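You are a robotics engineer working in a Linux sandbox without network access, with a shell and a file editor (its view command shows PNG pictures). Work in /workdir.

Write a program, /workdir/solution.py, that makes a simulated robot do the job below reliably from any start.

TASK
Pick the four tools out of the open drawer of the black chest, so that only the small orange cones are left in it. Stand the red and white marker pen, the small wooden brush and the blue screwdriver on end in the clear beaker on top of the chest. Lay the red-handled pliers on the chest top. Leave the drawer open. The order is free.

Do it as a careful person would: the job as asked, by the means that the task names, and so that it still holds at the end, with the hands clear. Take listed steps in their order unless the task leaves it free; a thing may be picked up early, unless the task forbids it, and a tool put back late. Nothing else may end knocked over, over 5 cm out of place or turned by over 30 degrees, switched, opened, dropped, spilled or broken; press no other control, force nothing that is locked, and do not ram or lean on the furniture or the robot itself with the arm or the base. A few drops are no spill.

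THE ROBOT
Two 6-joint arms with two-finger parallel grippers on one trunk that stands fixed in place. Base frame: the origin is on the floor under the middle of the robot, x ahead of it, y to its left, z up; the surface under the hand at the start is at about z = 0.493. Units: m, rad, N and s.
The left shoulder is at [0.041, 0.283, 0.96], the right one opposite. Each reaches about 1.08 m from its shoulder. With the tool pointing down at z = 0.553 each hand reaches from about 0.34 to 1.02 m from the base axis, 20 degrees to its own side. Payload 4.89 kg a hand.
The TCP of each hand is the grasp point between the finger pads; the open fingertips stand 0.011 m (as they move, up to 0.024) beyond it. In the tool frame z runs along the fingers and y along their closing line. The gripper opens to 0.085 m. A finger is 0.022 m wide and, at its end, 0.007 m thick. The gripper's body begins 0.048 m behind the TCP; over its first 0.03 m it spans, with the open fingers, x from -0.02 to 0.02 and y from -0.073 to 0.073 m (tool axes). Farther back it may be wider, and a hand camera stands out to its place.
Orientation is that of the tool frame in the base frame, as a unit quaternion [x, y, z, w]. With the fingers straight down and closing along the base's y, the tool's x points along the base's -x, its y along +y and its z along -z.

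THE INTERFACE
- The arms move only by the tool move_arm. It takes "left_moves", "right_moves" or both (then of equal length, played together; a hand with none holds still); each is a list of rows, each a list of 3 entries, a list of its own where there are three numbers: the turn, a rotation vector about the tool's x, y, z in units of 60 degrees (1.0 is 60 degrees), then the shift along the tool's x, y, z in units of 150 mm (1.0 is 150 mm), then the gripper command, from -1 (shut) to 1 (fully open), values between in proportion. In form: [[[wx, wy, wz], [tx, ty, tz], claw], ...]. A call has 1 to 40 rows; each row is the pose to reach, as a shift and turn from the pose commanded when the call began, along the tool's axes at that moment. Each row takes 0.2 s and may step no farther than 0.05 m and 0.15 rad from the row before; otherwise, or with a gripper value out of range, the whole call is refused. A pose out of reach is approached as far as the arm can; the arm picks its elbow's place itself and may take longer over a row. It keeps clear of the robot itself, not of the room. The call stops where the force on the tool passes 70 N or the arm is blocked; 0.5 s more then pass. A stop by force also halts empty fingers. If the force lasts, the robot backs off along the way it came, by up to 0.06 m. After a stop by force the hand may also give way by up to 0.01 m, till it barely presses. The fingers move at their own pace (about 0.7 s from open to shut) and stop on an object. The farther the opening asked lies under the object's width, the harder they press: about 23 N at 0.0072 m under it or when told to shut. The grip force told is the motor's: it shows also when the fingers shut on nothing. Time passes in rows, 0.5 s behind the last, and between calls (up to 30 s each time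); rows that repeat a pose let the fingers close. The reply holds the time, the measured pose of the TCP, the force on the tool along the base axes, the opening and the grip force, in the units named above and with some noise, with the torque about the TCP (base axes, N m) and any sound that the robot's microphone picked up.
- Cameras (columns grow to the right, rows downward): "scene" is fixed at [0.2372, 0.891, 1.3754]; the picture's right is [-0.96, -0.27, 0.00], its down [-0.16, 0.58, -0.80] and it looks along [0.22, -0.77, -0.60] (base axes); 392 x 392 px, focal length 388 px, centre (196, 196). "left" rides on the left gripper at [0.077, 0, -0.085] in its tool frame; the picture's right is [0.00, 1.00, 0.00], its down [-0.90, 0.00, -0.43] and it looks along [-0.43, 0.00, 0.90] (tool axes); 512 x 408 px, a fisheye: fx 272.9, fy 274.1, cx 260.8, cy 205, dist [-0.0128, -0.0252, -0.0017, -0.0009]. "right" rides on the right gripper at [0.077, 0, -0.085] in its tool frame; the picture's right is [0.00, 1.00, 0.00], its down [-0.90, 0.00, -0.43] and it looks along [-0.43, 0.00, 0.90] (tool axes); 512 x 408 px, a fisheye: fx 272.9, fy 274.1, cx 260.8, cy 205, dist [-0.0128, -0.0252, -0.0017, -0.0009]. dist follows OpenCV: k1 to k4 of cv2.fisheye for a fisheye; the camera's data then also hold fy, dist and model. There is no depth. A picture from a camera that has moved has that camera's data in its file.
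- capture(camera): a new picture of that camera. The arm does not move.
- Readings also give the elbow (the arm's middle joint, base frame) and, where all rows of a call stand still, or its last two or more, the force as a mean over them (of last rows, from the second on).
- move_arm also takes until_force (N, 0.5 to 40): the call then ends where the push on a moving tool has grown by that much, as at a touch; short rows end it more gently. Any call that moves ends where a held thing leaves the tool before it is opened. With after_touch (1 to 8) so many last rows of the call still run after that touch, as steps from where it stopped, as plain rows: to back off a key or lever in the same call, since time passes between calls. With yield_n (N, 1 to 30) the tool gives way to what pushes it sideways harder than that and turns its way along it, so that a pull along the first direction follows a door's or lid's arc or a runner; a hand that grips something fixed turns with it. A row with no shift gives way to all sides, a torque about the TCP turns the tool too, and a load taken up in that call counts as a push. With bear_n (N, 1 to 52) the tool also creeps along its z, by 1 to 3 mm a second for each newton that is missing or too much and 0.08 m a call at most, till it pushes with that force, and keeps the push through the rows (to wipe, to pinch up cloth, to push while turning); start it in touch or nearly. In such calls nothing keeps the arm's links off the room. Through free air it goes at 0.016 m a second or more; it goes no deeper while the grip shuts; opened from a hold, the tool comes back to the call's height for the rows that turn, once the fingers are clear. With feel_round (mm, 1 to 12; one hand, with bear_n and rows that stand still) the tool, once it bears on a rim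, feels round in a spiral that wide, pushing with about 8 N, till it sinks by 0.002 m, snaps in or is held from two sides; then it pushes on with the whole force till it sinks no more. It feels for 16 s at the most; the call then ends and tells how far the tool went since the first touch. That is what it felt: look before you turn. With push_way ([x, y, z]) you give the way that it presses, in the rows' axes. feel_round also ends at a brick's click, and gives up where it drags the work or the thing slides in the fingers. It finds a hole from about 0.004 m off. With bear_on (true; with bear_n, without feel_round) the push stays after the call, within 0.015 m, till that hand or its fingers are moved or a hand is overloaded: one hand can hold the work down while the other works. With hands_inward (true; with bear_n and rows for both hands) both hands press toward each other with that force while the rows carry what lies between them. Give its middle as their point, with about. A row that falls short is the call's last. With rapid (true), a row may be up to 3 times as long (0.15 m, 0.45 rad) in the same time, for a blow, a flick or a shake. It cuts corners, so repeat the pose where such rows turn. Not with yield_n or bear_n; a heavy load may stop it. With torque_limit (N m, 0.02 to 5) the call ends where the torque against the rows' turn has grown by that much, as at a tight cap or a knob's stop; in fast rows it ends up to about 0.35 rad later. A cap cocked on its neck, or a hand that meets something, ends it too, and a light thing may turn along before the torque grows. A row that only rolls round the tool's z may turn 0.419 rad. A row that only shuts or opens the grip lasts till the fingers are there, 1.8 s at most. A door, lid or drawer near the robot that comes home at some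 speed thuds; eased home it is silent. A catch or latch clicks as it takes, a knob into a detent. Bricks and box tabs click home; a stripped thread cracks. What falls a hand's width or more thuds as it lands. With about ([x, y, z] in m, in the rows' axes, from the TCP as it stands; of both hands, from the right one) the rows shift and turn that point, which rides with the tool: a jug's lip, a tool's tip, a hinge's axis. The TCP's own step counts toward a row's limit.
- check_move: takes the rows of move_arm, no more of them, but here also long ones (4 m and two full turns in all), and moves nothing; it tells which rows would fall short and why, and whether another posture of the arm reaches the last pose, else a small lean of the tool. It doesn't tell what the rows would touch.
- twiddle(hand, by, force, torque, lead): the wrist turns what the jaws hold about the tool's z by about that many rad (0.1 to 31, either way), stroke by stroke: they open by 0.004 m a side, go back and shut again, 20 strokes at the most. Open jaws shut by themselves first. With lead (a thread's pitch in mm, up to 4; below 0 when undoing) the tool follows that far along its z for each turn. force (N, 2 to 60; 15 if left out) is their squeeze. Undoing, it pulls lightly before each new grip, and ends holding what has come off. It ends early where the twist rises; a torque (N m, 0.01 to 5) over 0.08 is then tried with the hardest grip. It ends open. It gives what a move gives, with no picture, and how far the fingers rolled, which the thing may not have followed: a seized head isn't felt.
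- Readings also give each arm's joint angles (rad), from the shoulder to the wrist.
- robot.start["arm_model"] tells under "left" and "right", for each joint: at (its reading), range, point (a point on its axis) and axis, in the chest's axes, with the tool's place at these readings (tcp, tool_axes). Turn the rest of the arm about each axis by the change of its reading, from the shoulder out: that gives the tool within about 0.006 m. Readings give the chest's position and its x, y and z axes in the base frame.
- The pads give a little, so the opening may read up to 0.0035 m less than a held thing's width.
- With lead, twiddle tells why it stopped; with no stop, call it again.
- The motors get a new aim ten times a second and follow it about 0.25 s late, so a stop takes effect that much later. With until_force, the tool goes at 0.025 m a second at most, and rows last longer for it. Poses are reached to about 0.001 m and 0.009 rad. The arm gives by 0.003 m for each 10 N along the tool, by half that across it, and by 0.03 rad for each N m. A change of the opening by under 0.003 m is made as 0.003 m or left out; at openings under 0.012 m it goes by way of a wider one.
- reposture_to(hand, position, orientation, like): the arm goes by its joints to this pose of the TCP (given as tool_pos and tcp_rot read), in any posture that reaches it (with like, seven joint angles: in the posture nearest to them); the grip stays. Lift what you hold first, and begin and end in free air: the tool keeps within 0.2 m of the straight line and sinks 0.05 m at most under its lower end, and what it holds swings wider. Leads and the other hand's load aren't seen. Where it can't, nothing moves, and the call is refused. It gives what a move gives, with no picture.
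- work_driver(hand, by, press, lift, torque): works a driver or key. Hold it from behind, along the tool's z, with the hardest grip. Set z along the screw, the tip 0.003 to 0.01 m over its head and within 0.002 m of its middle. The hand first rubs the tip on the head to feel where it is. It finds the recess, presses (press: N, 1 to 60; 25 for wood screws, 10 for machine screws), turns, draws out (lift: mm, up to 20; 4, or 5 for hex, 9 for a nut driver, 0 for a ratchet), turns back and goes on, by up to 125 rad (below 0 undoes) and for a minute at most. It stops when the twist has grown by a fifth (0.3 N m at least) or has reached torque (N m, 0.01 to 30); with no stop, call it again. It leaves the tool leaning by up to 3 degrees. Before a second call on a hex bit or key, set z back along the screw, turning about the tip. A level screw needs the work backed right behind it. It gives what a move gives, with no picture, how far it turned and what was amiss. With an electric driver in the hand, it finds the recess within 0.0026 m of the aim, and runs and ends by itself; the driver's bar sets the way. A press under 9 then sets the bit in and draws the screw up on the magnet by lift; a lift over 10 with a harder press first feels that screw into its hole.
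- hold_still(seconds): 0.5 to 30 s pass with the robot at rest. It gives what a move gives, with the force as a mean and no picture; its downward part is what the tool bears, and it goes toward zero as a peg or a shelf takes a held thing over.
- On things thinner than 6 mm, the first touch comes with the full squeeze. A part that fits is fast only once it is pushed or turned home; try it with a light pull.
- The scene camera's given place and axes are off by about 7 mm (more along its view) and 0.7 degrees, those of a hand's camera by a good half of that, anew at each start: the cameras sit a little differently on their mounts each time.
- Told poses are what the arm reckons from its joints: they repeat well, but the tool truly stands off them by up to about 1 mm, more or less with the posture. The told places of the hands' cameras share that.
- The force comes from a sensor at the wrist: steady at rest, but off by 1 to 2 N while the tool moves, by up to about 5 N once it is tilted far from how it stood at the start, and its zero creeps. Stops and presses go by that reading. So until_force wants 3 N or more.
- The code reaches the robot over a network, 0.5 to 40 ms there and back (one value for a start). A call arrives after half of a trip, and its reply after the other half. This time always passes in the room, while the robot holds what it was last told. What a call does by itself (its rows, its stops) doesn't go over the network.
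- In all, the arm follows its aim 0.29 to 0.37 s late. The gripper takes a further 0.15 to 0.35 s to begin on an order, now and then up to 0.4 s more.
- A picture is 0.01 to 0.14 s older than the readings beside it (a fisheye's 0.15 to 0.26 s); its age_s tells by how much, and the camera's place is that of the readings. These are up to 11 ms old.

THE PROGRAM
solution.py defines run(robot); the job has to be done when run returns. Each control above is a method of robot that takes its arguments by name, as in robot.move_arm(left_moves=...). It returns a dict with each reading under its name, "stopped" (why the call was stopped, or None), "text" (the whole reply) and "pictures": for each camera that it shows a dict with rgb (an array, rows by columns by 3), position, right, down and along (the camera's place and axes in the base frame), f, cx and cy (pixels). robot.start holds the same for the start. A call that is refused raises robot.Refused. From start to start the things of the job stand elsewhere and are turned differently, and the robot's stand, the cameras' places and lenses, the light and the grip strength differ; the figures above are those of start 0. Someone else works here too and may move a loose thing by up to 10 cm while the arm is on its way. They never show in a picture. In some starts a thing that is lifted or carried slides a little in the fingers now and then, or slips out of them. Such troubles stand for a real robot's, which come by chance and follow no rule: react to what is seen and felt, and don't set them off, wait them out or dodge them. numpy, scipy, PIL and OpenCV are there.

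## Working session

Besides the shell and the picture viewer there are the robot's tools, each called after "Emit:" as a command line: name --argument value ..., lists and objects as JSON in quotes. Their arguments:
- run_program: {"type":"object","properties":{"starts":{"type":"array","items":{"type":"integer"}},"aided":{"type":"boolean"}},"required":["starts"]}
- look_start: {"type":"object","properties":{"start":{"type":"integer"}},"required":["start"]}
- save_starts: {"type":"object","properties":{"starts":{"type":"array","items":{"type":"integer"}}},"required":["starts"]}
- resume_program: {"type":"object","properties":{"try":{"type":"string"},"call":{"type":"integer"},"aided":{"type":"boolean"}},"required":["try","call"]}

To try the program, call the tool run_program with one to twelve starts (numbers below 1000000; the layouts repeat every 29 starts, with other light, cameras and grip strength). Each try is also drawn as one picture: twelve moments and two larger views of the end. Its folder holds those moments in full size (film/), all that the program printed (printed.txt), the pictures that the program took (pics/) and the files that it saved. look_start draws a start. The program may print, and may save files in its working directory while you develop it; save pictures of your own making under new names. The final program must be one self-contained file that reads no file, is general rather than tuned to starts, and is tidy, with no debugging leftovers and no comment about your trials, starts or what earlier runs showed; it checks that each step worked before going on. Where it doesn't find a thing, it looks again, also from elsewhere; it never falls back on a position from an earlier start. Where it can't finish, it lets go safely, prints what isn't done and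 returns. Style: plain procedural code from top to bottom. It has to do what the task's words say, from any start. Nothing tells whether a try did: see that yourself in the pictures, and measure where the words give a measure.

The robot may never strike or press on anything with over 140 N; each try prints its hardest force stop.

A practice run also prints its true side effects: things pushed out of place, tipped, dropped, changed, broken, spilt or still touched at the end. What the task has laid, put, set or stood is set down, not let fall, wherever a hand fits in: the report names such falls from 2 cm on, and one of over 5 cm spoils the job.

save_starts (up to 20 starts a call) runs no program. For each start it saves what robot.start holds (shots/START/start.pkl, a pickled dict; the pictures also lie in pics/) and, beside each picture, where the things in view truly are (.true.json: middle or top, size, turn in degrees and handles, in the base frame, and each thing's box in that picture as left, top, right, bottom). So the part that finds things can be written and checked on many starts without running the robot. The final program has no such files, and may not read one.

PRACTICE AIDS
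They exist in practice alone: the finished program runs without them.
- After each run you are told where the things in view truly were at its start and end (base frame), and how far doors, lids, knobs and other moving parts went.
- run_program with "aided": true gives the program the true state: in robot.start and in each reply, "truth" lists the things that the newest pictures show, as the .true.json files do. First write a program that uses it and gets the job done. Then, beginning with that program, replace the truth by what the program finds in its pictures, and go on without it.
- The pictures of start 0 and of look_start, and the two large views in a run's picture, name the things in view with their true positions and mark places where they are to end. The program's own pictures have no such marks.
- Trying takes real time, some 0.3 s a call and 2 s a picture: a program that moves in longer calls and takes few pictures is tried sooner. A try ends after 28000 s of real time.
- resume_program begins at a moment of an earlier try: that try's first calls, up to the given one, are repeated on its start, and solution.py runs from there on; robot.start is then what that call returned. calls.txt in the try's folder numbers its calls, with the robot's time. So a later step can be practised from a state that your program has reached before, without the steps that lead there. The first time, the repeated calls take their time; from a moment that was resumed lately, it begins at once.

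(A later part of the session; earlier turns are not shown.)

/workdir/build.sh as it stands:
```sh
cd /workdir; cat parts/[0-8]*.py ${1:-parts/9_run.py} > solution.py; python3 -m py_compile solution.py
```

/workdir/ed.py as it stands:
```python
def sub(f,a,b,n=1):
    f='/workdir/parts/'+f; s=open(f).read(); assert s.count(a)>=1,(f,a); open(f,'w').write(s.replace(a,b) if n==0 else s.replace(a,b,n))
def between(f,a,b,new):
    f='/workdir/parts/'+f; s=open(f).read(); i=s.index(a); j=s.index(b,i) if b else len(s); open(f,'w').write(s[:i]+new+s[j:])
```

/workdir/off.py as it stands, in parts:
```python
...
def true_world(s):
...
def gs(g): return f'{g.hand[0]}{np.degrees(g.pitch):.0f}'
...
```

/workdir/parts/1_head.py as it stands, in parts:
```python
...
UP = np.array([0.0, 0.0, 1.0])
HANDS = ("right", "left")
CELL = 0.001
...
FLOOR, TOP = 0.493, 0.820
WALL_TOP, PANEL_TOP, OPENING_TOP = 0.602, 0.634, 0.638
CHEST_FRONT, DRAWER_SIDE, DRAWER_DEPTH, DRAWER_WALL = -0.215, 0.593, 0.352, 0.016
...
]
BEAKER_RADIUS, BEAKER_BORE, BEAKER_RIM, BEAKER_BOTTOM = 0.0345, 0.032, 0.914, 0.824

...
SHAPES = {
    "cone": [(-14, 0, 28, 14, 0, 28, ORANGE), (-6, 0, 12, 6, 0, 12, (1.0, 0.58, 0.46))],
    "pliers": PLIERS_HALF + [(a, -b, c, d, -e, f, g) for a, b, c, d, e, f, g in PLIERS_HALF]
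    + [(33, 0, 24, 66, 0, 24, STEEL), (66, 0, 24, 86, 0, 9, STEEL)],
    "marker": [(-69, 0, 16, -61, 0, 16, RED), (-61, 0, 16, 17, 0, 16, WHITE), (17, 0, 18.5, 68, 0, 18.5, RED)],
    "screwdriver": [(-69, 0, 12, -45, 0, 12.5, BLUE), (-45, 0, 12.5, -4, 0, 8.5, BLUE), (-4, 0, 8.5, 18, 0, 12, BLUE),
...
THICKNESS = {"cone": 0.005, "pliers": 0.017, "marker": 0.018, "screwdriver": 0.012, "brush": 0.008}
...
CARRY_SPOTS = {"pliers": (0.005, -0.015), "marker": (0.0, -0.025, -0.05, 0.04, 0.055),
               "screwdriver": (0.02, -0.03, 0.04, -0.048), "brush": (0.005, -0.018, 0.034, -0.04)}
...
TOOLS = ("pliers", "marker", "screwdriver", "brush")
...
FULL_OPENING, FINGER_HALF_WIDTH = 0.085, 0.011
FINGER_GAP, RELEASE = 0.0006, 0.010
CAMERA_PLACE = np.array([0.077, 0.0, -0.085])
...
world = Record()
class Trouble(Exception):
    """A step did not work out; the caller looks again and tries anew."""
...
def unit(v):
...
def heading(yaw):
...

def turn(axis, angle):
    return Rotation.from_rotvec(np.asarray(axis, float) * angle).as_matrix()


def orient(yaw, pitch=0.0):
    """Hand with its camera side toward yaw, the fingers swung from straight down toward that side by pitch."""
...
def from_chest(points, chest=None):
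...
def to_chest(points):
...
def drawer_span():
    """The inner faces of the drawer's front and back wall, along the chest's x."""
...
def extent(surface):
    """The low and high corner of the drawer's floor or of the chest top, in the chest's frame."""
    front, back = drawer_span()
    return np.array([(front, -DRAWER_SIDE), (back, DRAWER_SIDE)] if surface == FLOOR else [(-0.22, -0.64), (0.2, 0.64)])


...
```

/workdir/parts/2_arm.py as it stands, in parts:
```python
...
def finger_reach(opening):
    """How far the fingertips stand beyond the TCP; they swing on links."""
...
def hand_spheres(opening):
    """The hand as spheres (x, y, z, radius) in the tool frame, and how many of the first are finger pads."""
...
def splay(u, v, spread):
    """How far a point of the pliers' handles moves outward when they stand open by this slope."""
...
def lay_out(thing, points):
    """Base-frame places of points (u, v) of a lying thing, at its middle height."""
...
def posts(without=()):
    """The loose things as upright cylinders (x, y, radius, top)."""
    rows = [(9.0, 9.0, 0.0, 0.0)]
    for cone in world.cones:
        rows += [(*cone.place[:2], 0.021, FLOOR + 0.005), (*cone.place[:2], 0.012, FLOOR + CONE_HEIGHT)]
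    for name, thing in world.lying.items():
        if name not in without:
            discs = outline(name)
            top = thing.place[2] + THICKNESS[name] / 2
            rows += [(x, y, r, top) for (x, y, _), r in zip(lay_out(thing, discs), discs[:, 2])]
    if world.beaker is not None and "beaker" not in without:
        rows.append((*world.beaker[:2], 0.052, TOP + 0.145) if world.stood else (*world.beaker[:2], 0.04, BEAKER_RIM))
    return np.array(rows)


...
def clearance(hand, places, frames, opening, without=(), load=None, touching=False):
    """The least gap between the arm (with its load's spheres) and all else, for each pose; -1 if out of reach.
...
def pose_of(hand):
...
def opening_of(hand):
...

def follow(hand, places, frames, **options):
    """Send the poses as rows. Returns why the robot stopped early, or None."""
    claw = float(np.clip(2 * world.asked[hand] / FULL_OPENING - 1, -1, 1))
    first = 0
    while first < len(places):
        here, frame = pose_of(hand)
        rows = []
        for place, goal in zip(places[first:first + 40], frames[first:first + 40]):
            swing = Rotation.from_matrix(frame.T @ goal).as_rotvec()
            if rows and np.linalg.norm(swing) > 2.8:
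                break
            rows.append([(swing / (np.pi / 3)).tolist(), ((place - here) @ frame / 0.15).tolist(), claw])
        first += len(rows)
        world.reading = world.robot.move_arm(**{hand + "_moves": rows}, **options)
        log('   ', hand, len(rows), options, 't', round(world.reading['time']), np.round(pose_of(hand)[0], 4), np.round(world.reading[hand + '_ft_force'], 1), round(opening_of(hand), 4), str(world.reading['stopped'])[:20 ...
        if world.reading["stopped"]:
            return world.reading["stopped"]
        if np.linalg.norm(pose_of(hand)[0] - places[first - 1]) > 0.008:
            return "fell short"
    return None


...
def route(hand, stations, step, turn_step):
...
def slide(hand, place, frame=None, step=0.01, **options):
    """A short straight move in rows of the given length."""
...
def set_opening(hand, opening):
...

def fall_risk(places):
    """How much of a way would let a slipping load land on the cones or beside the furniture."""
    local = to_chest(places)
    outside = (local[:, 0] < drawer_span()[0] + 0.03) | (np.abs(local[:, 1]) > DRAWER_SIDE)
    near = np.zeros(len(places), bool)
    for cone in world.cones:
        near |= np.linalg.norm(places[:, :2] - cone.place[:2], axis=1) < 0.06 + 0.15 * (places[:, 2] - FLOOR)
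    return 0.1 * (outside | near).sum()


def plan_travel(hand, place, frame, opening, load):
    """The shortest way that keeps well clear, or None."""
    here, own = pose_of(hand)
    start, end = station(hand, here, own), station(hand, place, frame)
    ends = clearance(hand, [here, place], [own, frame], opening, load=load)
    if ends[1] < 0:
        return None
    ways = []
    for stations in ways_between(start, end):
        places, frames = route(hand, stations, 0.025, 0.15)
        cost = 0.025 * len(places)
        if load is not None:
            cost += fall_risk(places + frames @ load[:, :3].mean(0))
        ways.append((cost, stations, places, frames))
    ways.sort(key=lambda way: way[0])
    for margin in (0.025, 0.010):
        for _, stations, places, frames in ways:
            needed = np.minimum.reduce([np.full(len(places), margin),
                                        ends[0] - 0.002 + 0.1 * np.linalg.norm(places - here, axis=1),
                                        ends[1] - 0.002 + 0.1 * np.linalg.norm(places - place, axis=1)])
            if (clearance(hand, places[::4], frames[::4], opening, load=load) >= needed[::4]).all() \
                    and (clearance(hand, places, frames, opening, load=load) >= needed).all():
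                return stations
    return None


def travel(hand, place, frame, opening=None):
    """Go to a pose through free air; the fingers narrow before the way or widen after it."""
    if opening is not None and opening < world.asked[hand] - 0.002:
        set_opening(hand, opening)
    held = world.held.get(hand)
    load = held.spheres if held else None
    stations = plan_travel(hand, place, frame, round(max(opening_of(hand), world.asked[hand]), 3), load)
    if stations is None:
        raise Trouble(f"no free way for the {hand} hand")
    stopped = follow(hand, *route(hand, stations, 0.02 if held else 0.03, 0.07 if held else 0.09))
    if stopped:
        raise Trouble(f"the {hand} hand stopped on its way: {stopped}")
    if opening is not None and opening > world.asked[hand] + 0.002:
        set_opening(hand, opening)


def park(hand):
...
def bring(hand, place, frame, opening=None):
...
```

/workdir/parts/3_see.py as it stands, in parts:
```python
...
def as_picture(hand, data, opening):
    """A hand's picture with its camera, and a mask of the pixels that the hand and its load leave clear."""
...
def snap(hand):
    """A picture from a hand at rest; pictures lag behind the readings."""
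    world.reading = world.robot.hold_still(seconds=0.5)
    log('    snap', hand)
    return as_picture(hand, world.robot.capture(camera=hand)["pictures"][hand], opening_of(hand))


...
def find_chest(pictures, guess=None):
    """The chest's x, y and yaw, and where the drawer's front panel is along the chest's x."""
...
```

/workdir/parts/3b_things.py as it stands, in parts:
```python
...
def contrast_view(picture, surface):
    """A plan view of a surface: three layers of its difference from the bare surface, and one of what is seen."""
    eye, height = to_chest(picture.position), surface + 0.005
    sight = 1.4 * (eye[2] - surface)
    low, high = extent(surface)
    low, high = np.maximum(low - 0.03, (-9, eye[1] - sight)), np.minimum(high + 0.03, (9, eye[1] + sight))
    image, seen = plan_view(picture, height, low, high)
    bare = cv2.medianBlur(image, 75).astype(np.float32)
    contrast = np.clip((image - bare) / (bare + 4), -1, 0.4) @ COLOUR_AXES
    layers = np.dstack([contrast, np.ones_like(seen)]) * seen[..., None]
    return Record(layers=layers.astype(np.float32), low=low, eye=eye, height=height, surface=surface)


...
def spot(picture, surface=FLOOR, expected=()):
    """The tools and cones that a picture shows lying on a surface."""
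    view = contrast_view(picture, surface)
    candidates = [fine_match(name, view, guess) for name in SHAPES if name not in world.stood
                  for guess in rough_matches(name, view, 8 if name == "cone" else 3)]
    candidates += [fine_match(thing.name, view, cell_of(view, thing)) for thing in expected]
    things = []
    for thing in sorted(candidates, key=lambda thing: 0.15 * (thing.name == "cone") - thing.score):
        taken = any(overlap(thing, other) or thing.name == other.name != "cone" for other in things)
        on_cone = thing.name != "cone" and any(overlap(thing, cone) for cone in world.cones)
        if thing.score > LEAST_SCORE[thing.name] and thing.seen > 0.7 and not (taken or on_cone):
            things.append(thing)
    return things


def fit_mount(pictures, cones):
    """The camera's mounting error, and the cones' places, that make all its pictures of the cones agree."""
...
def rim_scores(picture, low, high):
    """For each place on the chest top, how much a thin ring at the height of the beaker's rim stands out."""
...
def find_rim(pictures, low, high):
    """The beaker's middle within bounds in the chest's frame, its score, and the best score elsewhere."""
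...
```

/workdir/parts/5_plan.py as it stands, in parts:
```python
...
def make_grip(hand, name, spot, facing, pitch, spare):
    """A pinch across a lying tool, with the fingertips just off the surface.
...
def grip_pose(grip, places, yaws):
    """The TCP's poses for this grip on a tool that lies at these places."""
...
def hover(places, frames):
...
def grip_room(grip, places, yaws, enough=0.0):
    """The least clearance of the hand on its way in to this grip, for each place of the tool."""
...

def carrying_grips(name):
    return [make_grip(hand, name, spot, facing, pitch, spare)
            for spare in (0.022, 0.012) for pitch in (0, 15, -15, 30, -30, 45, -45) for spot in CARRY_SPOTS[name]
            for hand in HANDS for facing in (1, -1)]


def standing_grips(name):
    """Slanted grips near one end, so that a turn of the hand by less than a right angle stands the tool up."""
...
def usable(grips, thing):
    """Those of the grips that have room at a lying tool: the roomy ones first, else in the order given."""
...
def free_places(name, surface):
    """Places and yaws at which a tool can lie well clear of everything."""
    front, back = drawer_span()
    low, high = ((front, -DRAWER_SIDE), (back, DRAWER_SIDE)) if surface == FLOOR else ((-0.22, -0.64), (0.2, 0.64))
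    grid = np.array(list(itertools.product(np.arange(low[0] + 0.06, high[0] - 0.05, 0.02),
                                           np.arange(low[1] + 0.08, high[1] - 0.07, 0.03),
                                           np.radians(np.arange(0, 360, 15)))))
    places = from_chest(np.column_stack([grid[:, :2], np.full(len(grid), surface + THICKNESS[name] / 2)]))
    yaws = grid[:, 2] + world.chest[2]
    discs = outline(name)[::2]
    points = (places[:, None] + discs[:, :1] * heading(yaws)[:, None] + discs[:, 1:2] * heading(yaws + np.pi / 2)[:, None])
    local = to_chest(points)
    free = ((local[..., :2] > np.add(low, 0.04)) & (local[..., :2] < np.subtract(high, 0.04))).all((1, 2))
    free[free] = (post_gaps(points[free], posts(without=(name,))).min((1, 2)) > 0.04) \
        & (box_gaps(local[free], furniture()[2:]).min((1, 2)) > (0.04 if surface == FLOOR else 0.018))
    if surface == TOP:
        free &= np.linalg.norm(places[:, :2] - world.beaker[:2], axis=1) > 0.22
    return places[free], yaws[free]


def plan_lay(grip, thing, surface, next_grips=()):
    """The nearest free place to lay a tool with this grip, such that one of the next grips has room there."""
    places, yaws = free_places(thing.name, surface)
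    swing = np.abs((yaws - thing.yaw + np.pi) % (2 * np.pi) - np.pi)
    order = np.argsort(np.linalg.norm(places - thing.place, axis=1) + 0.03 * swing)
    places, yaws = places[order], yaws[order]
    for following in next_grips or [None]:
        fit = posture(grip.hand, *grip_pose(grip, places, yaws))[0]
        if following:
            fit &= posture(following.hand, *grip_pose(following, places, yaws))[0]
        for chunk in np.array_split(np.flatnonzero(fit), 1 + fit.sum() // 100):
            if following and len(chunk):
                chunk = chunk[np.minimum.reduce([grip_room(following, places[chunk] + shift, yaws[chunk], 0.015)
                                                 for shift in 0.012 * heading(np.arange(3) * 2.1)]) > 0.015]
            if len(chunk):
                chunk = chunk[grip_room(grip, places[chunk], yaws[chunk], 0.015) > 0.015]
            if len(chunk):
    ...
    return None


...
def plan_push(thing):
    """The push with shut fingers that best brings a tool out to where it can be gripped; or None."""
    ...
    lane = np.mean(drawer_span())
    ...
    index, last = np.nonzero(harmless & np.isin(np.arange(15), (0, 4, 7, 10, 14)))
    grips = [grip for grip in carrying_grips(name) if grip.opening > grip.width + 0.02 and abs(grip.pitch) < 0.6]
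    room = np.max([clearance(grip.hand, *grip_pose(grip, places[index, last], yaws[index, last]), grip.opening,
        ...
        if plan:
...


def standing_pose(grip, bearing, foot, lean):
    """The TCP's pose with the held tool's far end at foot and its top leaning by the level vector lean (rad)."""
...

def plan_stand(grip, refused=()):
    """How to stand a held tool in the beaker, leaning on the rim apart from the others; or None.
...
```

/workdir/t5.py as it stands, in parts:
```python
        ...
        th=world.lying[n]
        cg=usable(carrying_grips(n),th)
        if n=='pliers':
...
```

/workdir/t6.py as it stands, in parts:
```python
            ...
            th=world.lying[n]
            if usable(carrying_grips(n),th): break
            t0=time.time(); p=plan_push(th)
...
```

```bash
cd /workdir && python3 - <<'E'
from ed import *
sub('3b_things.py','thing.seen > 0.7 and','thing.seen > 0.8 and')
sub('3b_things.py','for name in SHAPES if name not in world.stood','for name in SHAPES if name not in world.done')
# ---- arm
between('2_arm.py','def fall_risk','def plan_travel','''def carrying_risk(points):
    """A cost for a load's way over the cones, beside the furniture, or low near the beaker."""
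    local = to_chest(points)
    risky = (local[:, 0] < drawer_span()[0] + 0.03) | (np.abs(local[:, 1]) > DRAWER_SIDE)
    for cone in world.cones:
        risky |= np.linalg.norm(points[:, :2] - cone.place[:2], axis=1) < 0.06 + 0.15 * (points[:, 2] - FLOOR)
    risky |= (np.linalg.norm(points[:, :2] - world.beaker[:2], axis=1) < 0.15) & (points[:, 2] < STOOD_TOP)
    return 0.1 * risky.sum()


''')
sub('2_arm.py','cost += fall_risk(places + frames @ load[:, :3].mean(0))','cost += np.mean([carrying_risk(places + frames @ point) for point in (load[:, :3].mean(0), held.foot)])')
sub('2_arm.py','def plan_travel(hand, place, frame, opening, load):\n    """The shortest way that keeps well clear, or None."""\n','''def plan_travel(hand, place, frame):
    """The shortest way that keeps well clear, or None."""
    opening, load = bulk_of(hand)
''')
sub('2_arm.py','for point in (load[:, :3].mean(0), held.foot)])','for point in load[[0, -1], :3]])')
sub('2_arm.py','''    held = world.held.get(hand)
    load = held.spheres if held else None
    stations = plan_travel(hand, place, frame, round(max(opening_of(hand), world.asked[hand]), 3), load)
''','''    stations = plan_travel(hand, place, frame)
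''')
sub('2_arm.py','*route(hand, stations, 0.02 if held else 0.03, 0.07 if held else 0.09))','*route(hand, stations, *((0.02, 0.07) if hand in world.held else (0.03, 0.09))))')
sub('2_arm.py','def follow(','''def bulk_of(hand):
    """The hand's present opening, and the spheres of what it holds or None."""
    held = world.held.get(hand)
    return round(max(opening_of(hand), world.asked[hand]), 3), held.spheres if held else None


def follow(''')
sub('2_arm.py','(*world.beaker[:2], 0.052, TOP + 0.145) if','(*world.beaker[:2], 0.048, STOOD_TOP) if')
sub('1_head.py','BEAKER_RADIUS, BEAKER_BORE, BEAKER_RIM, BEAKER_BOTTOM = 0.0345, 0.032, 0.914, 0.824','BEAKER_RADIUS, BEAKER_BORE, BEAKER_RIM, BEAKER_BOTTOM, STOOD_TOP = 0.0345, 0.032, 0.914, 0.824, 0.963')
# ---- plan
sub('5_plan.py','''def carrying_grips(name):
    return [make_grip(hand, name, spot, facing, pitch, spare)
            for spare in (0.022, 0.012) for pitch in (0, 15, -15, 30, -30, 45, -45) for spot in CARRY_SPOTS[name]
''','''def carrying_grips(thing):
    return [make_grip(hand, thing.name, spot, facing, pitch, spare + 2 * splay(spot - 0.011, 1, thing.spread))
            for spare in (0.022, 0.012) for pitch in (0, 15, -15, 30, -30, 45, -45) for spot in CARRY_SPOTS[thing.name]
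''')
sub('5_plan.py','carrying_grips(name) if grip','carrying_grips(thing) if grip')
sub('5_plan.py','''    front, back = drawer_span()
    low, high = ((front, -DRAWER_SIDE), (back, DRAWER_SIDE)) if surface == FLOOR else ((-0.22, -0.64), (0.2, 0.64))
''','''    low, high = extent(surface)
''')
sub('5_plan.py','(local[..., :2] > np.add(low, 0.04)) & (local[..., :2] < np.subtract(high, 0.04))','(local[..., :2] > low + 0.04) & (local[..., :2] < high - 0.04)')
between('5_plan.py','def plan_stand',None,'''def plan_stand(grip):
    """How to stand a held tool in the beaker, leaning toward the rim apart from the others; or None.

    The plan's poses: for a look at the beaker, over its mouth, in its mouth, and standing."""
    centre, radius, taken = world.beaker * [1, 1, 0], THICKNESS[grip.name] / 2, list(world.stood.values())
    rim = world.beaker + BEAKER_RADIUS * heading(np.linspace(0, 2 * np.pi, 48))
    obstacles = np.vstack([rim] + [centre + heading(side) * (0.028 + 0.2 * (z - BEAKER_RIM)) + z * UP
                                   for side in taken for z in np.linspace(BEAKER_RIM, STOOD_TOP - 0.006, 5)])
    sizes = np.where(np.arange(len(obstacles)) < len(rim), 0.002, 0.008)
    hand_parts, _ = hand_spheres(grip.width + RELEASE)
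    off_centre = 0.021 - 2 * radius
    lean = (BEAKER_BORE - radius - 0.005 - off_centre) / (BEAKER_RIM - BEAKER_BOTTOM)
    out = centre - world.base[grip.hand]
    plans = []
    for bearing in np.arctan2(out[1], out[0]) + np.radians([0, 15, -15, 30, -30, 45, -45, 60, -60]):
        for side in bearing + np.radians(np.arange(0, 360, 30)):
            foot, high = centre + off_centre * heading(side), (STOOD_TOP + 0.015) * UP
            poses = [standing_pose(grip, bearing, centre + high - 0.04 * heading(bearing), 0 * UP),
                     standing_pose(grip, bearing, foot + high, 0 * UP),
                     standing_pose(grip, bearing, foot + (BEAKER_RIM - 0.01) * UP, 0 * UP),
                     standing_pose(grip, bearing, foot + BEAKER_BOTTOM * UP, lean * heading(side))]
            parts = poses[-1][0] + hand_parts[:, :3] @ poses[-1][1].T
            near = (np.linalg.norm(parts[:, None] - obstacles, axis=2) - hand_parts[:, 3:] - sizes).min()
            apart = min([angle_between(side, other) for other in taken], default=0)
            plans.append(Record(poses=poses, side=side, bearing=bearing, near=near, apart=apart))
    places, frames = [np.array([pose[i] for plan in plans for pose in plan.poses]) for i in (0, 1)]
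    rooms = clearance(grip.hand, places, frames, grip.width + RELEASE, without=("beaker",)).reshape(-1, 4).min(1)
    for plan, room in zip(plans, rooms):
        off_far_side = 0 if taken else abs(angle_between(plan.side, plan.bearing) - 1.0)
        plan.worth = min(room, 0.03) + 2 * min(plan.near, 0.012) + 0.012 * min(plan.apart, 2.1) - 0.004 * off_far_side
    plans = [plan for plan, room in zip(plans, rooms) if room > 0.008]
    return max(plans, key=lambda plan: round(plan.worth, 3), default=None)


''')
sub('5_plan.py','swing = np.abs((yaws - thing.yaw + np.pi) % (2 * np.pi) - np.pi)\n    order = np.argsort(np.linalg.norm(places - thing.place, axis=1) + 0.03 * swing)','order = np.argsort(np.linalg.norm(places - thing.place, axis=1) + 0.03 * angle_between(yaws, thing.yaw))')
sub('1_head.py','def turn(','''def angle_between(one, other):
    return np.abs((one - other + np.pi) % (2 * np.pi) - np.pi)


def turn(''')
E
cat > parts/4_look.py <<'E'
# ---------------------------------------------------------------- looking around

def look(hand, target, yaws, pitches, distances):
    """A picture of the target from the first of these viewpoints that the hand can take, or None."""
    opening, load = bulk_of(hand)
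    opening, sight_line = (FULL_OPENING, (-0.11, 0.0, 0.99)) if load is None else (opening, (-0.11, 0.26, 0.96))
    frames = np.array([orient(yaw, np.radians(pitch)) for pitch in pitches for yaw in yaws for _ in distances])
    places = target - frames @ CAMERA_PLACE - np.resize(distances, len(frames))[:, None] * (frames @ sight_line)
    free = np.flatnonzero(clearance(hand, places, frames, opening, load=load) > 0.02)
    if len(free) == 0:
        return None
    bring(hand, places[free[0]], frames[free[0]], FULL_OPENING if load is None else None)
    return snap(hand)


def nearest_hand(target):
    return min(HANDS, key=lambda hand: abs(target[1] - world.base[hand][1]) - 0.3 * (hand == world.active))


def look_at(target, distance, hand=None):
    """A picture of a place in the drawer or on the chest top, from as steep a viewpoint as there is."""
    pitches = (0, -10, 10, -20, 20) if target[2] < OPENING_TOP else (-10, -25, -35, -45, -55)
    return look(hand or nearest_hand(target), target, np.pi + np.array([0.0, -0.4, 0.4]), pitches,
                (distance, distance + 0.06, distance + 0.12))


def trust(thing):
    return thing.score + 0.5 * thing.seen + 0.5 * thing.steepness


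def note_cones(cones):
    """Add cones not known so far; where the known ones have all moved, so has the drawer."""
    shifts = []
    for cone in cones:
        offsets = [cone.place - known.place for known in world.cones]
        nearest = min(offsets, key=np.linalg.norm, default=UP)
        if np.linalg.norm(nearest) > 0.028:
            world.cones.append(cone)
        elif cone.steepness > 0.85:
            shifts.append(nearest @ heading(world.chest[2]))
    if len(shifts) > 3 and abs(np.median(shifts)) > 0.004 and world.calibrated:
        log('    drawer moved', np.round(shifts, 4))
        world.chest[3] += np.median(shifts)
        for thing in world.cones + [thing for thing in world.lying.values() if thing.surface == FLOOR]:
            thing.place += np.median(shifts) * heading(world.chest[2])


def note(picture, surface=FLOOR, expected=()):
    """Bring the lists of cones and lying tools up to date from a picture of a surface."""
    things = spot(picture, surface, expected)
    log('    see', *[f'{t.name}:{t.score:.2f}/{t.seen:.2f}/{t.steepness:.2f}/{t.spread:.2f}@{t.place[:2].round(4)},{np.degrees(t.yaw) % 360:.0f}' for t in things if t.name != 'cone'], sum(t.name == 'cone' for t in things), len(world.cones))
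    note_cones([thing for thing in things if thing.name == "cone" and thing.seen > 0.99])
    for thing in things:
        known = world.lying.get(thing.name)
        if thing.name != "cone" and (known is None or trust(thing) > trust(known)):
            world.lying[thing.name] = thing


def drawer_overviews():
    return [from_chest([np.mean(drawer_span()), y, FLOOR]) for y in (-0.3, 0.1)]


def calibrate(hand, overview):
    """Find the cones, and from several views of them the mounting error of the hand's camera.

    Returns the first picture, which shows the hand's part of the drawer."""
    pictures = []
    for target in [overview] + [from_chest([np.mean(drawer_span()), y, FLOOR]) for y in (-0.2, -0.4, 0.0, 0.3)]:
        pictures += filter(None, [look(hand, target, [np.pi], [5, -5, -15], [0.42, 0.36])])
        if pictures and len(world.cones) < 4:
            note(pictures[-1])
        if pictures and len(world.cones) >= 4:
            break
    else:
        raise Trouble("the cones are not to be seen")
    middle = np.mean([cone.place for cone in world.cones], 0)
    side = 1 if hand == "right" else -1
    views = [([np.pi / 2], [5 * side, -10, -20], [0.22, 0.26]), ([-0.2 * side, -0.5 * side], [5], [0.3]),
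             ([-np.pi / 2], [25, 15], [0.22, 0.26]), ([np.pi], [0], [0.2, 0.24]),
             ([2.4], [10, 0], [0.2, 0.26]), ([-2.4], [10, 0], [0.2, 0.26]), ([np.pi], [15], [0.3])]
    for count, view in enumerate(views):
        pictures += filter(None, [look(hand, middle, *view)])
        fit = fit_mount(pictures, world.cones) if count >= 3 else None
        if fit and fit.error < 0.6:
            log(hand, 'mount', fit.mount.round(4), fit.error, fit.count, len(world.cones))
            world.mount[hand] = fit.mount
            for cone, place in zip(world.cones, fit.places):
                cone.place[:2] = place
            return pictures[0]
    raise Trouble(f"the {hand} camera could not be calibrated")


def sight_beaker(picture, reach):
    """Whether a picture from close by shows the beaker within reach of where it was; notes its place."""
    middle = to_chest(world.beaker)[:2]
    place, score, next_best = find_rim(picture, middle - reach, middle + reach)
    log('  rim', place.round(4), round(score, 2), round(next_best, 2))
    if score < max(0.24, next_best + 0.08):
        return False
    world.beaker = place
    return True


def find_beaker(hand):
    """Look over the chest top for the beaker's rim, and make sure of it from close by."""
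    stops = [from_chest([-0.02, y, BEAKER_RIM - 0.04]) for y in (-0.4, -0.25, -0.52, -0.1, 0.1)]
    if world.beaker is not None:
        stops.insert(0, world.beaker - 0.04 * UP)
    for stop in stops:
        overview = look(hand, stop, [np.pi], [-25, -35, -45], [0.4])
        if overview:
            middle = to_chest(stop)[1]
            world.beaker, score, next_best = find_rim(overview, (-0.19, max(middle - 0.22, -0.62)), (0.19, middle + 0.22))
            log('beaker', world.beaker.round(4), round(score, 2), round(next_best, 2))
            close = look_at(world.beaker, 0.32 if hand in world.held else 0.22, hand)
            if close and sight_beaker(close, 0.04):
                return
    raise Trouble("the beaker is not to be seen")


def lose(name, place):
    world.lying.pop(name, None)
    world.last_seen[name] = place


def search(name):
    """Look for a tool: first where it was last, then over the drawer and the chest top, from high and from close."""
    lane, last = np.mean(drawer_span()), world.last_seen.get(name)
    high = drawer_overviews() + [from_chest([-0.05, y, TOP]) for y in (-0.4, -0.05, 0.3)]
    close = [from_chest([lane + x, y, FLOOR]) for y in (-0.45, -0.2, 0.05, 0.3, 0.48) for x in (-0.08, 0.08)]
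    close += [from_chest([x, y, TOP]) for y in (-0.52, -0.32, -0.1) for x in (-0.1, 0.1)]
    views = [(target, 0.4) for target in high] + [(target, 0.25) for target in close]
    if last is not None:
        surface = TOP if last[2] > TOP and to_chest(last)[0] > extent(TOP)[0, 0] else FLOOR
        below = from_chest([*np.clip(to_chest(last)[:2], *(extent(surface) + [[0.05], [-0.05]])), surface])
        views.sort(key=lambda view: np.linalg.norm(view[0] - below) - 2 * view[1])
        views.insert(0, (below, 0.27))
    for target, distance in views:
        picture = look_at(target, distance)
        if picture:
            note(picture, target[2])
        if name in world.lying:
            return
    raise Trouble(f"the {name} is not to be seen")


E
python3 - <<'E'
from ed import *
between('3b_things.py','def find_rim',None,'''def find_rim(picture, low, high):
    """The beaker's middle within bounds in the chest's frame, its score, and the best score elsewhere."""
    scores = cv2.GaussianBlur(rim_scores(picture, np.array(low), np.array(high)), (0, 0), 0.7)
    row, column = np.unravel_index(scores.argmax(), scores.shape)
    best = scores[row, column]
    cv2.circle(scores, (int(column), int(row)), 12, 0, -1)
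    return from_chest([low[0] + row * CELL, low[1] + column * CELL, BEAKER_RIM]), best, scores.max()


''')
E
cat > parts/6_act.py <<'E'
# ---------------------------------------------------------------- handling

def touch_down(hand, place, frame, beyond=0.005):
    """Lower the hand to a pose until it touches. Returns how far above the pose that was, or None."""
    stopped = slide(hand, place + 0.005 * UP, frame, 0.004, until_force=4) \
        or slide(hand, place - beyond * UP, frame, 0.0008, until_force=3)
    return pose_of(hand)[0][2] - place[2] if stopped else None


def back_off(hand):
    place, frame = pose_of(hand)
    slide(hand, hover(place, frame), step=0.012)


def sight(hand, name):
    """Look at a tool from close by and note where it lies now. Returns how far that is from where it was."""
    before = world.lying[name]
    lose(name, before.place)
    note(snap(hand), before.surface, [before])
    if name not in world.lying:
        raise Trouble(f"the {name} is not where it was")
    ends = [(-0.06, 0.0), (0.06, 0.0)]
    return np.linalg.norm(lay_out(world.lying[name], ends) - lay_out(before, ends), axis=1).max()


def push(name, plan):
    hand, thing = plan.hand, world.lying[name]
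    log('push', name, hand, plan.pressing, plan.after, plan.gap, 'to', plan.place.round(4), np.degrees(plan.yaw) % 360)
    bring(hand, hover(plan.places[0], plan.frame), plan.frame, 0.0)
    if plan.pressing:
        early = touch_down(hand, plan.places[0], plan.frame, 0.006)
        if early is not None and early < 0.005:
            places = np.linspace(plan.places[0], plan.places[-1], 18) + early * UP
            follow(hand, places, [plan.frame] * 18, bear_n=4, push_way=(-UP @ plan.frame).tolist())
    else:
        slide(hand, plan.places[0], plan.frame, 0.003, until_force=4)
        early = pose_of(hand)[0][2] - plan.places[0][2]
        if early < THICKNESS[name] / 2:
            follow(hand, plan.places[1:] + max(early, 0) * UP, [plan.frame] * (len(plan.places) - 1), until_force=12)
            slide(hand, pose_of(hand)[0] + 0.003 * unit(plan.places[-2] - plan.places[-1]))
    back_off(hand)
    lose(name, (thing.place + plan.place) / 2)


def has_slipped(grip):
    return opening_of(grip.hand) < 0.4 * grip.width


def check_hold(grip):
    if has_slipped(grip):
        raise Trouble(f"the {grip.name} slipped out of the fingers")


def pick(grip):
    hand, name = grip.hand, grip.name
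    log('pick', name, hand, np.degrees(grip.pitch).round(), grip.spot, grip.facing, grip.opening)
    thing = world.lying[name]
    place, frame = grip_pose(grip, thing.place, thing.yaw)
    bring(hand, hover(place, frame), frame, grip.opening)
    moved = sight(hand, name)
    thing = world.lying[name]
    if moved > 0.015 or grip_room(grip, thing.place, thing.yaw)[0] < 0.001:
        raise Trouble(f"the {name} lies otherwise than planned")
    place, frame = grip_pose(grip, thing.place, thing.yaw)
    slide(hand, hover(place, frame), frame)
    sink = FINGER_GAP - (finger_reach(grip.width) - finger_reach(grip.opening)) * frame[2, 2]
    early = touch_down(hand, place - sink * UP, frame)
    log('  early', early)
    lose(name, thing.place)
    if early is None or abs(early) > 0.0035:
        back_off(hand)
        raise Trouble(f"the fingers did not meet the surface beside the {name}")
    slide(hand, place + early * UP, frame, 0.004)
    set_opening(hand, 0.0)
    if not 0.5 * grip.width < opening_of(hand) < grip.width + 0.008:
        set_opening(hand, grip.opening)
        back_off(hand)
        raise Trouble(f"the fingers missed the {name}")
    world.held[hand] = grip
    slide(hand, place + 0.012 * UP, frame, 0.004)
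    slide(hand, hover(place, frame), frame)
    check_hold(grip)
    log('    lifted', snap(hand) and '')


def as_laid(grip, surface):
    """The held tool's record, as if it were let go here."""
    place, frame = pose_of(grip.hand)
    along = grip.facing * frame @ grip.along
    return Record(name=grip.name, place=place + frame @ grip.middle, yaw=np.arctan2(along[1], along[0]), spread=0.0,
                  surface=surface, score=0, seen=0, steepness=0)


def lay(grip, place, frame, surface):
    """Set the held tool down and see that it lies there."""
    hand, name = grip.hand, grip.name
    travel(hand, hover(place, frame), frame)
    log('    over', snap(hand) and '')
    early = touch_down(hand, place, frame)
    log('  lay', early)
    check_hold(grip)
    if early is not None and early > 0.006:
        slide(hand, place, frame, 0.002, until_force=8)
    world.lying[name] = as_laid(grip, surface)
    set_opening(hand, grip.opening)
    del world.held[hand]
    back_off(hand)
    if surface == TOP: return snap(hand)
    sight(hand, name)


def aim_at_beaker(grip):
    """Bring the held tool to where the camera sees the beaker, wherever that stands by now; returns the plan."""
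    for _ in range(3):
        plan = plan_stand(grip)
        if plan is None:
            break
        travel(grip.hand, *plan.poses[0])
        before = world.beaker
        if not sight_beaker(snap(grip.hand), 0.11):
            find_beaker(grip.hand)
        elif np.linalg.norm(world.beaker - before) < 0.02 and plan_stand(grip):
            return plan_stand(grip)
    raise Trouble(f"the {grip.name} cannot be brought to the beaker")


def lower_into_beaker(grip, plan):
    """Whether the held tool went in through the rim and down to the bottom; if not, it is drawn up again."""
    hand, aim = grip.hand, world.beaker
    _, over, inside, standing = plan.poses
    log('  plan', np.degrees([plan.bearing, plan.side, plan.side - plan.bearing]).round(), round(plan.near, 4))
    travel(hand, *over)
    if not slide(hand, *inside, 0.003, until_force=3) and sight_beaker(snap(hand), 0.03) \
            and np.linalg.norm(world.beaker - aim) < 0.008:
        early = touch_down(hand, standing[0] + world.beaker - aim, standing[1], 0.012)
        log('  stand', early)
        if early is not None and early < 0.02 and not has_slipped(grip):
            return True
        slide(hand, *inside, 0.005)
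    slide(hand, *over, 0.005)
    check_hold(grip)
    return False


def stand(grip):
    hand, name = grip.hand, grip.name
    for _ in range(3):
        plan = aim_at_beaker(grip)
        if lower_into_beaker(grip, plan):
            break
    else:
        raise Trouble(f"the {name} does not go into the beaker")
    set_opening(hand, grip.width + RELEASE)
    del world.held[hand]
    world.stood[name] = plan.side
    place, frame = pose_of(hand)
    slide(hand, place - 0.05 * frame[:, 2], step=0.005)
    slide(hand, place - 0.10 * frame[:, 2])
    sight_beaker(snap(hand), 0.03)


def advance(name):
    """Take the next step with a tool: deliver it if it can be gripped for that, else bring it to lie better."""
    if name not in world.lying:
        search(name)
    thing = world.lying[name]
    finals = [] if name == "pliers" else [grip for grip in standing_grips(name) if plan_stand(grip)]
    for grip in usable(finals, thing):
        pick(grip)
        stand(grip)
        world.done.add(name)
        return
    for grip in usable(carrying_grips(thing), thing):
        surface = TOP if name == "pliers" else FLOOR
        goal = plan_lay(grip, thing, surface, finals)
        if goal:
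            pick(grip)
            lay(grip, *goal, surface)
            if name == "pliers":
                world.done.add(name)
            return
    plan = plan_push(thing) if thing.surface == FLOOR else None
    if plan is None:
        raise Trouble(f"there is no way to get at the {name}")
    push(name, plan)


def empty_hands():
    """After trouble: note what has slipped, and lay what is still held back in the drawer."""
    for hand, grip in list(world.held.items()):
        thing = as_laid(grip, FLOOR)
        if has_slipped(grip):
            del world.held[hand]
            lose(grip.name, thing.place)
        else:
            goal = plan_lay(grip, thing, FLOOR)
            if goal is None:
                raise Trouble(f"there is no place to lay the {grip.name}")
            lay(grip, *goal, FLOOR)


E
cat > parts/9_run.py <<'E'
# ---------------------------------------------------------------- the job

def first_pictures():
    return [as_picture(hand, world.robot.start["pictures"][hand], FULL_OPENING) for hand in HANDS]


def get_bearings():
    """Find the chest, the beaker and what lies in the drawer, and calibrate both hand cameras."""
    world.chest, _ = find_chest(first_pictures())
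    find_beaker("right")
    overviews = [calibrate(hand, target) for hand, target in zip(HANDS, drawer_overviews())]
    world.chest, _ = find_chest(first_pictures(), world.chest)
    log(world.chest)
    world.lying = {}
    for picture in overviews:
        note(picture)
    world.calibrated = True


def work():
    """Work on one tool at a time; one that resists is left for later."""
    setbacks = dict.fromkeys(TOOLS, 0)
    for _ in range(60):
        open_names = [name for name in TOOLS if name not in world.done and setbacks[name] < 9]
        if not open_names:
            return
        name = min(open_names, key=lambda name: setbacks[name] // 3)
        try:
            empty_hands()
            advance(name)
        except Trouble as trouble:
            print(trouble)
            log('TROUBLE', trouble)
            setbacks[name] += 5 if 'not to be seen' in str(trouble) else 1


def run(robot):
    world.robot, world.reading, world.active, world.calibrated = robot, robot.start, None, False
    world.base = {h: np.add(robot.start["arm_model"][h]["point"][0], robot.start["chest position"]) for h in HANDS}
    world.mount = {hand: np.zeros(6) for hand in HANDS}
    world.asked = {hand: FULL_OPENING for hand in HANDS}
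    world.cones, world.beaker, world.done = [], None, set()
    world.lying, world.last_seen, world.held, world.stood = {}, {}, {}, {}
    get_bearings()
    work()
    empty_hands()
    for hand in HANDS:
        park(hand)
    for name in TOOLS:
        if name not in world.done:
            print(f"not done: the {name}")
E
python3 - <<'E'
from ed import *
sub('3_see.py','''    log('    snap', hand)
    return as_picture(hand, world.robot.capture(camera=hand)["pictures"][hand], opening_of(hand))
''','''    reply = world.robot.capture(camera=hand)
    log('    snap', hand, round(opening_of(hand), 4), truth_note(hand, reply))
    return as_picture(hand, reply["pictures"][hand], opening_of(hand))
''')
E
cat > parts/1z_log.py <<'E'
def log(*words):
    with open("log.txt", "a") as file:
        print(*words, file=file)


def truth_note(hand, reply):
    import json
    grip = world.held.get(hand)
    place, frame = pose_of(hand)
    with open("snaps.jsonl", "a") as file:
        print(json.dumps(dict(hand=hand, opening=opening_of(hand), place=place.tolist(), frame=frame.tolist(), truth=reply.get("truth"),
              chest=world.chest.tolist(), beaker=None if world.beaker is None else world.beaker.tolist(), stood=world.stood, time=reply.get("time"),
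              grip=grip and [grip.name, grip.spot, grip.facing, round(np.degrees(grip.pitch))]), default=str), file=file)
    for t in reply.get("truth") or []:
        if grip and grip.name in t["name"]:
            d = (np.array(t["centre"]) - place) @ frame - grip.middle
            across = np.cross([0, 1, 0], grip.along)
            return f"inhand along {d @ grip.along * 1000:.0f} y {d[1] * 1000:.0f} across {d @ across * 1000:.0f} tilt {t['tilt']}"
    return ""


E
sed -i 's/cg=usable(carrying_grips(n),th)/cg=usable(carrying_grips(th),th)/' t5.py; sed -i 's/carrying_grips(n)/carrying_grips(th)/' t6.py; ./build.sh; python3 -m pyflakes solution.py 2>&1 | head; python3 t5.py
```

```text
python3.13: No module named pyflakes
0 pl:r-30 ma:direct r25(60,12) sc:via r0(210,11) [r45,r35,r25,l35,l25] br:via l0(120,6) 20
1 pl:r45 ma:via l0(60,13) sc:via r0(210,11) [r45,r35,r25] br:direct r35(120,6) 9
2 pl:l45 ma:via r0(90,12) sc:via l0(210,11) [r45,r35,r25] br:direct r25(150,-2) 10
3 pl:r15 ma:via r0(60,12) sc:via l0(210,11) [r45,r35,r25] br:NOLAY(150,12) 24
4 pl:r-30 ma:via r15(60,13) sc:via r0(210,11) [r45,r35,r25,l45,l35,l25] br:direct r25(180,12) 12
5 pl:DRAG ma:direct l45(60,13) sc:via l0(210,11) [r45,r35,r25,l45,l35,l25] br:direct r45(120,13) 6
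6 pl:DRAG ma:via r0(60,13) sc:via l0(210,11) [r45,r35,r25,l45,l35,l25] br:DRAG(150,6) 6
7 pl:DRAG ma:via r15(60,12) sc:via r0(210,11) [r45,r35,r25,l45,l35,l25] br:direct l45(150,12) 10
8 pl:r30 ma:DRAG(60,13) sc:via l0(240,11) [r45,r35,r25,l25] br:via r0(150,12) 9
9 pl:l15 ma:DRAG(60,12) sc:via r0(210,11) [r45,r35,r25,l45,l35,l25] br:via l0(180,12) 11
10 pl:l15 ma:via l45(60,12) sc:via r0(210,11) [r45,r35,r25] br:via r0(180,12) 13
11 pl:r45 ma:via r0(60,13) sc:via l0(240,11) [r45,r35,r25,l45,l35,l25] br:DRAG(150,12) 12
12 pl:r0 ma:via r0(300,13) sc:via r0(60,11) [r45,r35,r25,l45,l35,l25] br:via r-30(180,12) 18
13 pl:l0 ma:via l0(60,12) sc:via l0(210,11) [r45,r35,r25,l45,l35,l25] br:via l-15(180,12) 22
14 pl:DRAG ma:via r0(60,13) sc:via l0(150,11) [r45,r35,r25] br:via r0(330,4) 7
15 pl:l0 ma:via r0(60,12) sc:via r0(210,11) [r45,r35,r25,l45,l35,l25] br:DRAG(150,12) 13
16 pl:DRAG ma:via r0(60,12) sc:via r0(210,11) [r45,r35,r25,l45,l35,l25] br:direct r45(180,12) 9
17 pl:DRAG ma:direct r25(120,12) sc:via l0(240,11) [r45,r35,r25,l45,l35,l25] br:via r-30(180,6) 8
18 pl:r-30 ma:via r0(60,13) sc:via l0(240,11) [r45,r35,r25,l25] br:via r0(150,12) 11
19 pl:DRAG ma:via r0(60,13) sc:via l0(210,11) [r45,r35,r25] br:via r-30(150,12) 7
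20 pl:DRAG ma:via l0(60,13) sc:via r0(210,11) [r45,r35,r25,l35,l25] br:via l15(180,12) 7
21 pl:l-15 ma:via r0(60,13) sc:via r0(210,11) [r45,r35,r25,l45,l35,l25] br:via l0(180,12) 14
22 pl:l45 ma:direct r25(60,13) sc:via l0(150,11) [r45,r35,r25] br:direct r25(300,-1) 11
23 pl:DRAG ma:DRAG(60,13) sc:via l0(210,11) [r45,r35,r25] br:via r0(330,4) 7
24 pl:DRAG ma:via r0(60,13) sc:via r0(210,11) [r45,r35,r25,l25] br:direct l25(330,7) 8
25 pl:l-30 ma:via r0(60,13) sc:via r0(240,11) [r45,r35,r25,l25] br:DRAG(180,12) 19
26 pl:r45 ma:via l0(60,13) sc:via l0(210,11) [r45,r35,r25] br:via r-15(150,12) 12
27 pl:r0 ma:DRAG(90,12) sc:via l0(210,11) [r45,r35,r25,l45,l35,l25] br:via r0(120,6) 15
28 pl:r30 ma:via l15(60,13) sc:via l0(210,11) [r45,r35,r25,l45,l35,l25] br:via l0(180,12) 13
```

```bash
cd /workdir && python3 - <<'E'
from ed import *
sub('5_plan.py','off_far_side = 0 if taken else abs(angle_between(plan.side, plan.bearing) - 1.0)','off_far_side = abs(angle_between(plan.side, plan.bearing) - 1.0) * (len(taken) < 2)')
sub('5_plan.py','''    return max(plans, key=lambda plan: round(plan.worth, 3), default=None)

''','''    return max(plans, key=lambda plan: round(plan.worth, 3), default=None)


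def final_grips(name):
    """The standing grips that leave the fingers most room at the beaker."""
    options = [(grip, plan.near) for grip in standing_grips(name) for plan in [plan_stand(grip)] if plan]
    enough = min(0.009, max([near for _, near in options], default=0) - 0.002)
    return [grip for grip, near in options if near > enough]

''')
sub('6_act.py','[grip for grip in standing_grips(name) if plan_stand(grip)]','final_grips(name)')
E
cat > t5.py <<'E'
from off import *
for s in [int(a) for a in sys.argv[1:]] or range(29):
    true_world(s); out=[]; t0=time.time()
    for n in TOOLS:
        th=world.lying[n]
        cg=usable(carrying_grips(th),th)
        if n=='pliers':
            g=next((g for g in cg if plan_lay(g,th,TOP)),None)
            out.append(f'pl:{gs(g)}' if g else f'pl:{"NOLAY" if cg else "DRAG"}')
        else:
            sg=final_grips(n)
            d=usable(sg,th); p=plan_stand((d or sg)[0])
            if d: o='dir'
            elif cg:
                k=next((k for k,g in enumerate(cg) if plan_lay(g,th,FLOOR,sg)),None); o=f'via{k}' if k is not None else 'NOLAY'
            else: o='DRAG'
            out.append(f'{n[:2]}:{o} {gs((d or sg)[0])}/{len(sg)}({np.degrees(p.bearing):.0f},{np.degrees(p.side-p.bearing):.0f},{p.near*1000:.0f})')
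            world.stood[n]=p.side
        del world.lying[n]
    print(s,*out,round(time.time()-t0))
E
python3 t5.py
```

```text
0 pl:r-30 ma:dir r25/5(-54,60,14) sc:via0 r45/5(-54,210,11) br:via0 l35/2(-60,120,9) 22
1 pl:r45 ma:via0 r45/3(18,60,13) sc:via0 r45/3(3,270,11) br:dir r35/3(18,150,11) 11
2 pl:l45 ma:via0 r45/3(-4,90,12) sc:via0 r45/3(-19,210,11) br:dir r25/2(-19,330,1) 11
3 pl:r15 ma:via0 r45/3(-24,60,12) sc:via0 r45/3(-54,300,11) br:via13 r45/3(-39,180,12) 44
4 pl:r-30 ma:via0 r45/6(19,60,13) sc:via0 r45/6(19,300,11) br:dir r25/6(-41,240,10) 16
5 pl:DRAG ma:dir l45/6(-22,60,13) sc:via0 r45/6(26,240,11) br:dir r45/6(26,120,13) 7
6 pl:DRAG ma:via0 r35/5(28,60,13) sc:via0 r45/6(28,240,11) br:DRAG r45/6(28,150,12) 7
7 pl:DRAG ma:via0 r45/6(30,60,12) sc:via0 r45/6(30,300,11) br:dir l45/6(-36,240,13) 11
8 pl:r30 ma:DRAG r45/3(8,60,13) sc:via0 r45/4(8,300,11) br:via0 r45/4(8,180,12) 12
9 pl:l15 ma:DRAG r45/5(15,60,12) sc:via0 r45/6(15,300,11) br:via0 r45/6(15,180,12) 14
10 pl:l15 ma:via1 r45/3(13,60,12) sc:via0 r45/3(-32,300,11) br:via0 r45/3(13,150,12) 15
11 pl:r45 ma:via0 r45/6(32,60,13) sc:via0 r45/6(32,300,11) br:DRAG r45/6(32,180,12) 14
12 pl:r0 ma:via0 r45/6(5,300,13) sc:via0 r45/6(20,60,11) br:via0 r45/6(5,180,12) 18
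13 pl:l0 ma:via0 r45/6(22,60,12) sc:via0 r45/6(7,300,11) br:via0 r45/6(22,180,12) 21
14 pl:DRAG ma:via0 r45/3(-26,60,13) sc:via0 r45/3(-56,300,11) br:via0 r45/3(-41,180,12) 10
15 pl:l0 ma:via0 r45/6(22,60,12) sc:via0 r45/6(22,300,11) br:DRAG r45/6(22,180,12) 15
16 pl:DRAG ma:via0 r45/6(22,60,12) sc:via0 r45/6(7,300,11) br:dir r45/6(22,180,12) 12
17 pl:DRAG ma:dir r25/6(6,120,14) sc:via0 r45/6(21,240,11) br:via0 l45/3(11,180,9) 9
18 pl:r-30 ma:via0 r45/3(-6,60,13) sc:via0 r45/4(-21,300,11) br:via0 r45/4(-6,180,12) 16
19 pl:DRAG ma:via0 r45/3(-38,60,13) sc:via0 r45/3(-53,270,11) br:via0 r45/3(-8,120,13) 12
20 pl:DRAG ma:via0 r45/5(12,60,13) sc:via0 r45/5(12,300,11) br:via0 r45/5(12,180,12) 9
21 pl:l-15 ma:via0 r45/6(19,60,13) sc:via0 r45/6(4,300,11) br:via0 r45/6(34,150,12) 20
22 pl:l45 ma:dir r25/3(-7,300,14) sc:via0 r45/3(-22,90,10) br:dir r25/3(-52,240,10) 15
23 pl:DRAG ma:DRAG r45/3(5,60,13) sc:via0 r45/3(-25,300,11) br:via0 r45/3(-10,180,12) 11
24 pl:DRAG ma:via1 r45/3(12,60,13) sc:via0 r45/4(-3,300,11) br:dir l25/4(-37,210,10) 11
25 pl:l-30 ma:via0 r45/3(9,60,13) sc:via0 r45/4(-21,300,11) br:DRAG r45/4(-6,180,12) 22
26 pl:r45 ma:via0 r45/3(-5,60,13) sc:via0 r45/3(-20,300,11) br:via0 r45/3(-5,180,12) 12
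27 pl:r0 ma:DRAG r35/4(9,90,12) sc:via0 r45/6(24,210,11) br:via0 r45/6(24,120,6) 11
28 pl:r30 ma:via0 r45/6(12,60,13) sc:via0 r45/6(12,300,11) br:via0 r45/6(12,180,12) 19
```

```bash
cd /workdir && python3 - <<'E'
from ed import *
sub('5_plan.py','0.012 * min(plan.apart, 2.1) - 0.004 * off_far_side','0.012 * min(plan.apart, 1.6) - 0.007 * off_far_side')
E
python3 t5.py 0 2 5 17 27 19 1; ./build.sh
```

```text
0 pl:r-30 ma:dir r25/5(-54,60,14) sc:via0 r45/5(-54,150,11) br:via0 r25/3(-39,240,10) 23
2 pl:l45 ma:via0 r45/3(-4,90,12) sc:via0 r45/3(-19,210,11) br:dir r25/2(-19,330,1) 23
5 pl:DRAG ma:dir l45/6(-22,60,13) sc:via0 r45/6(11,300,11) br:dir r45/6(26,120,13) 15
17 pl:DRAG ma:dir r25/6(6,90,14) sc:via0 r45/6(21,240,11) br:via0 r45/6(21,150,12) 10
27 pl:r0 ma:DRAG r35/4(9,90,12) sc:via0 r45/6(24,150,11) br:via0 r45/3(24,240,6) 11
19 pl:DRAG ma:via0 r45/3(-38,60,13) sc:via0 r45/3(-53,270,11) br:via0 r45/3(-8,120,13) 8
1 pl:r45 ma:via0 r45/3(18,60,13) sc:via0 r45/3(18,330,10) br:dir r35/3(3,240,11) 11
```

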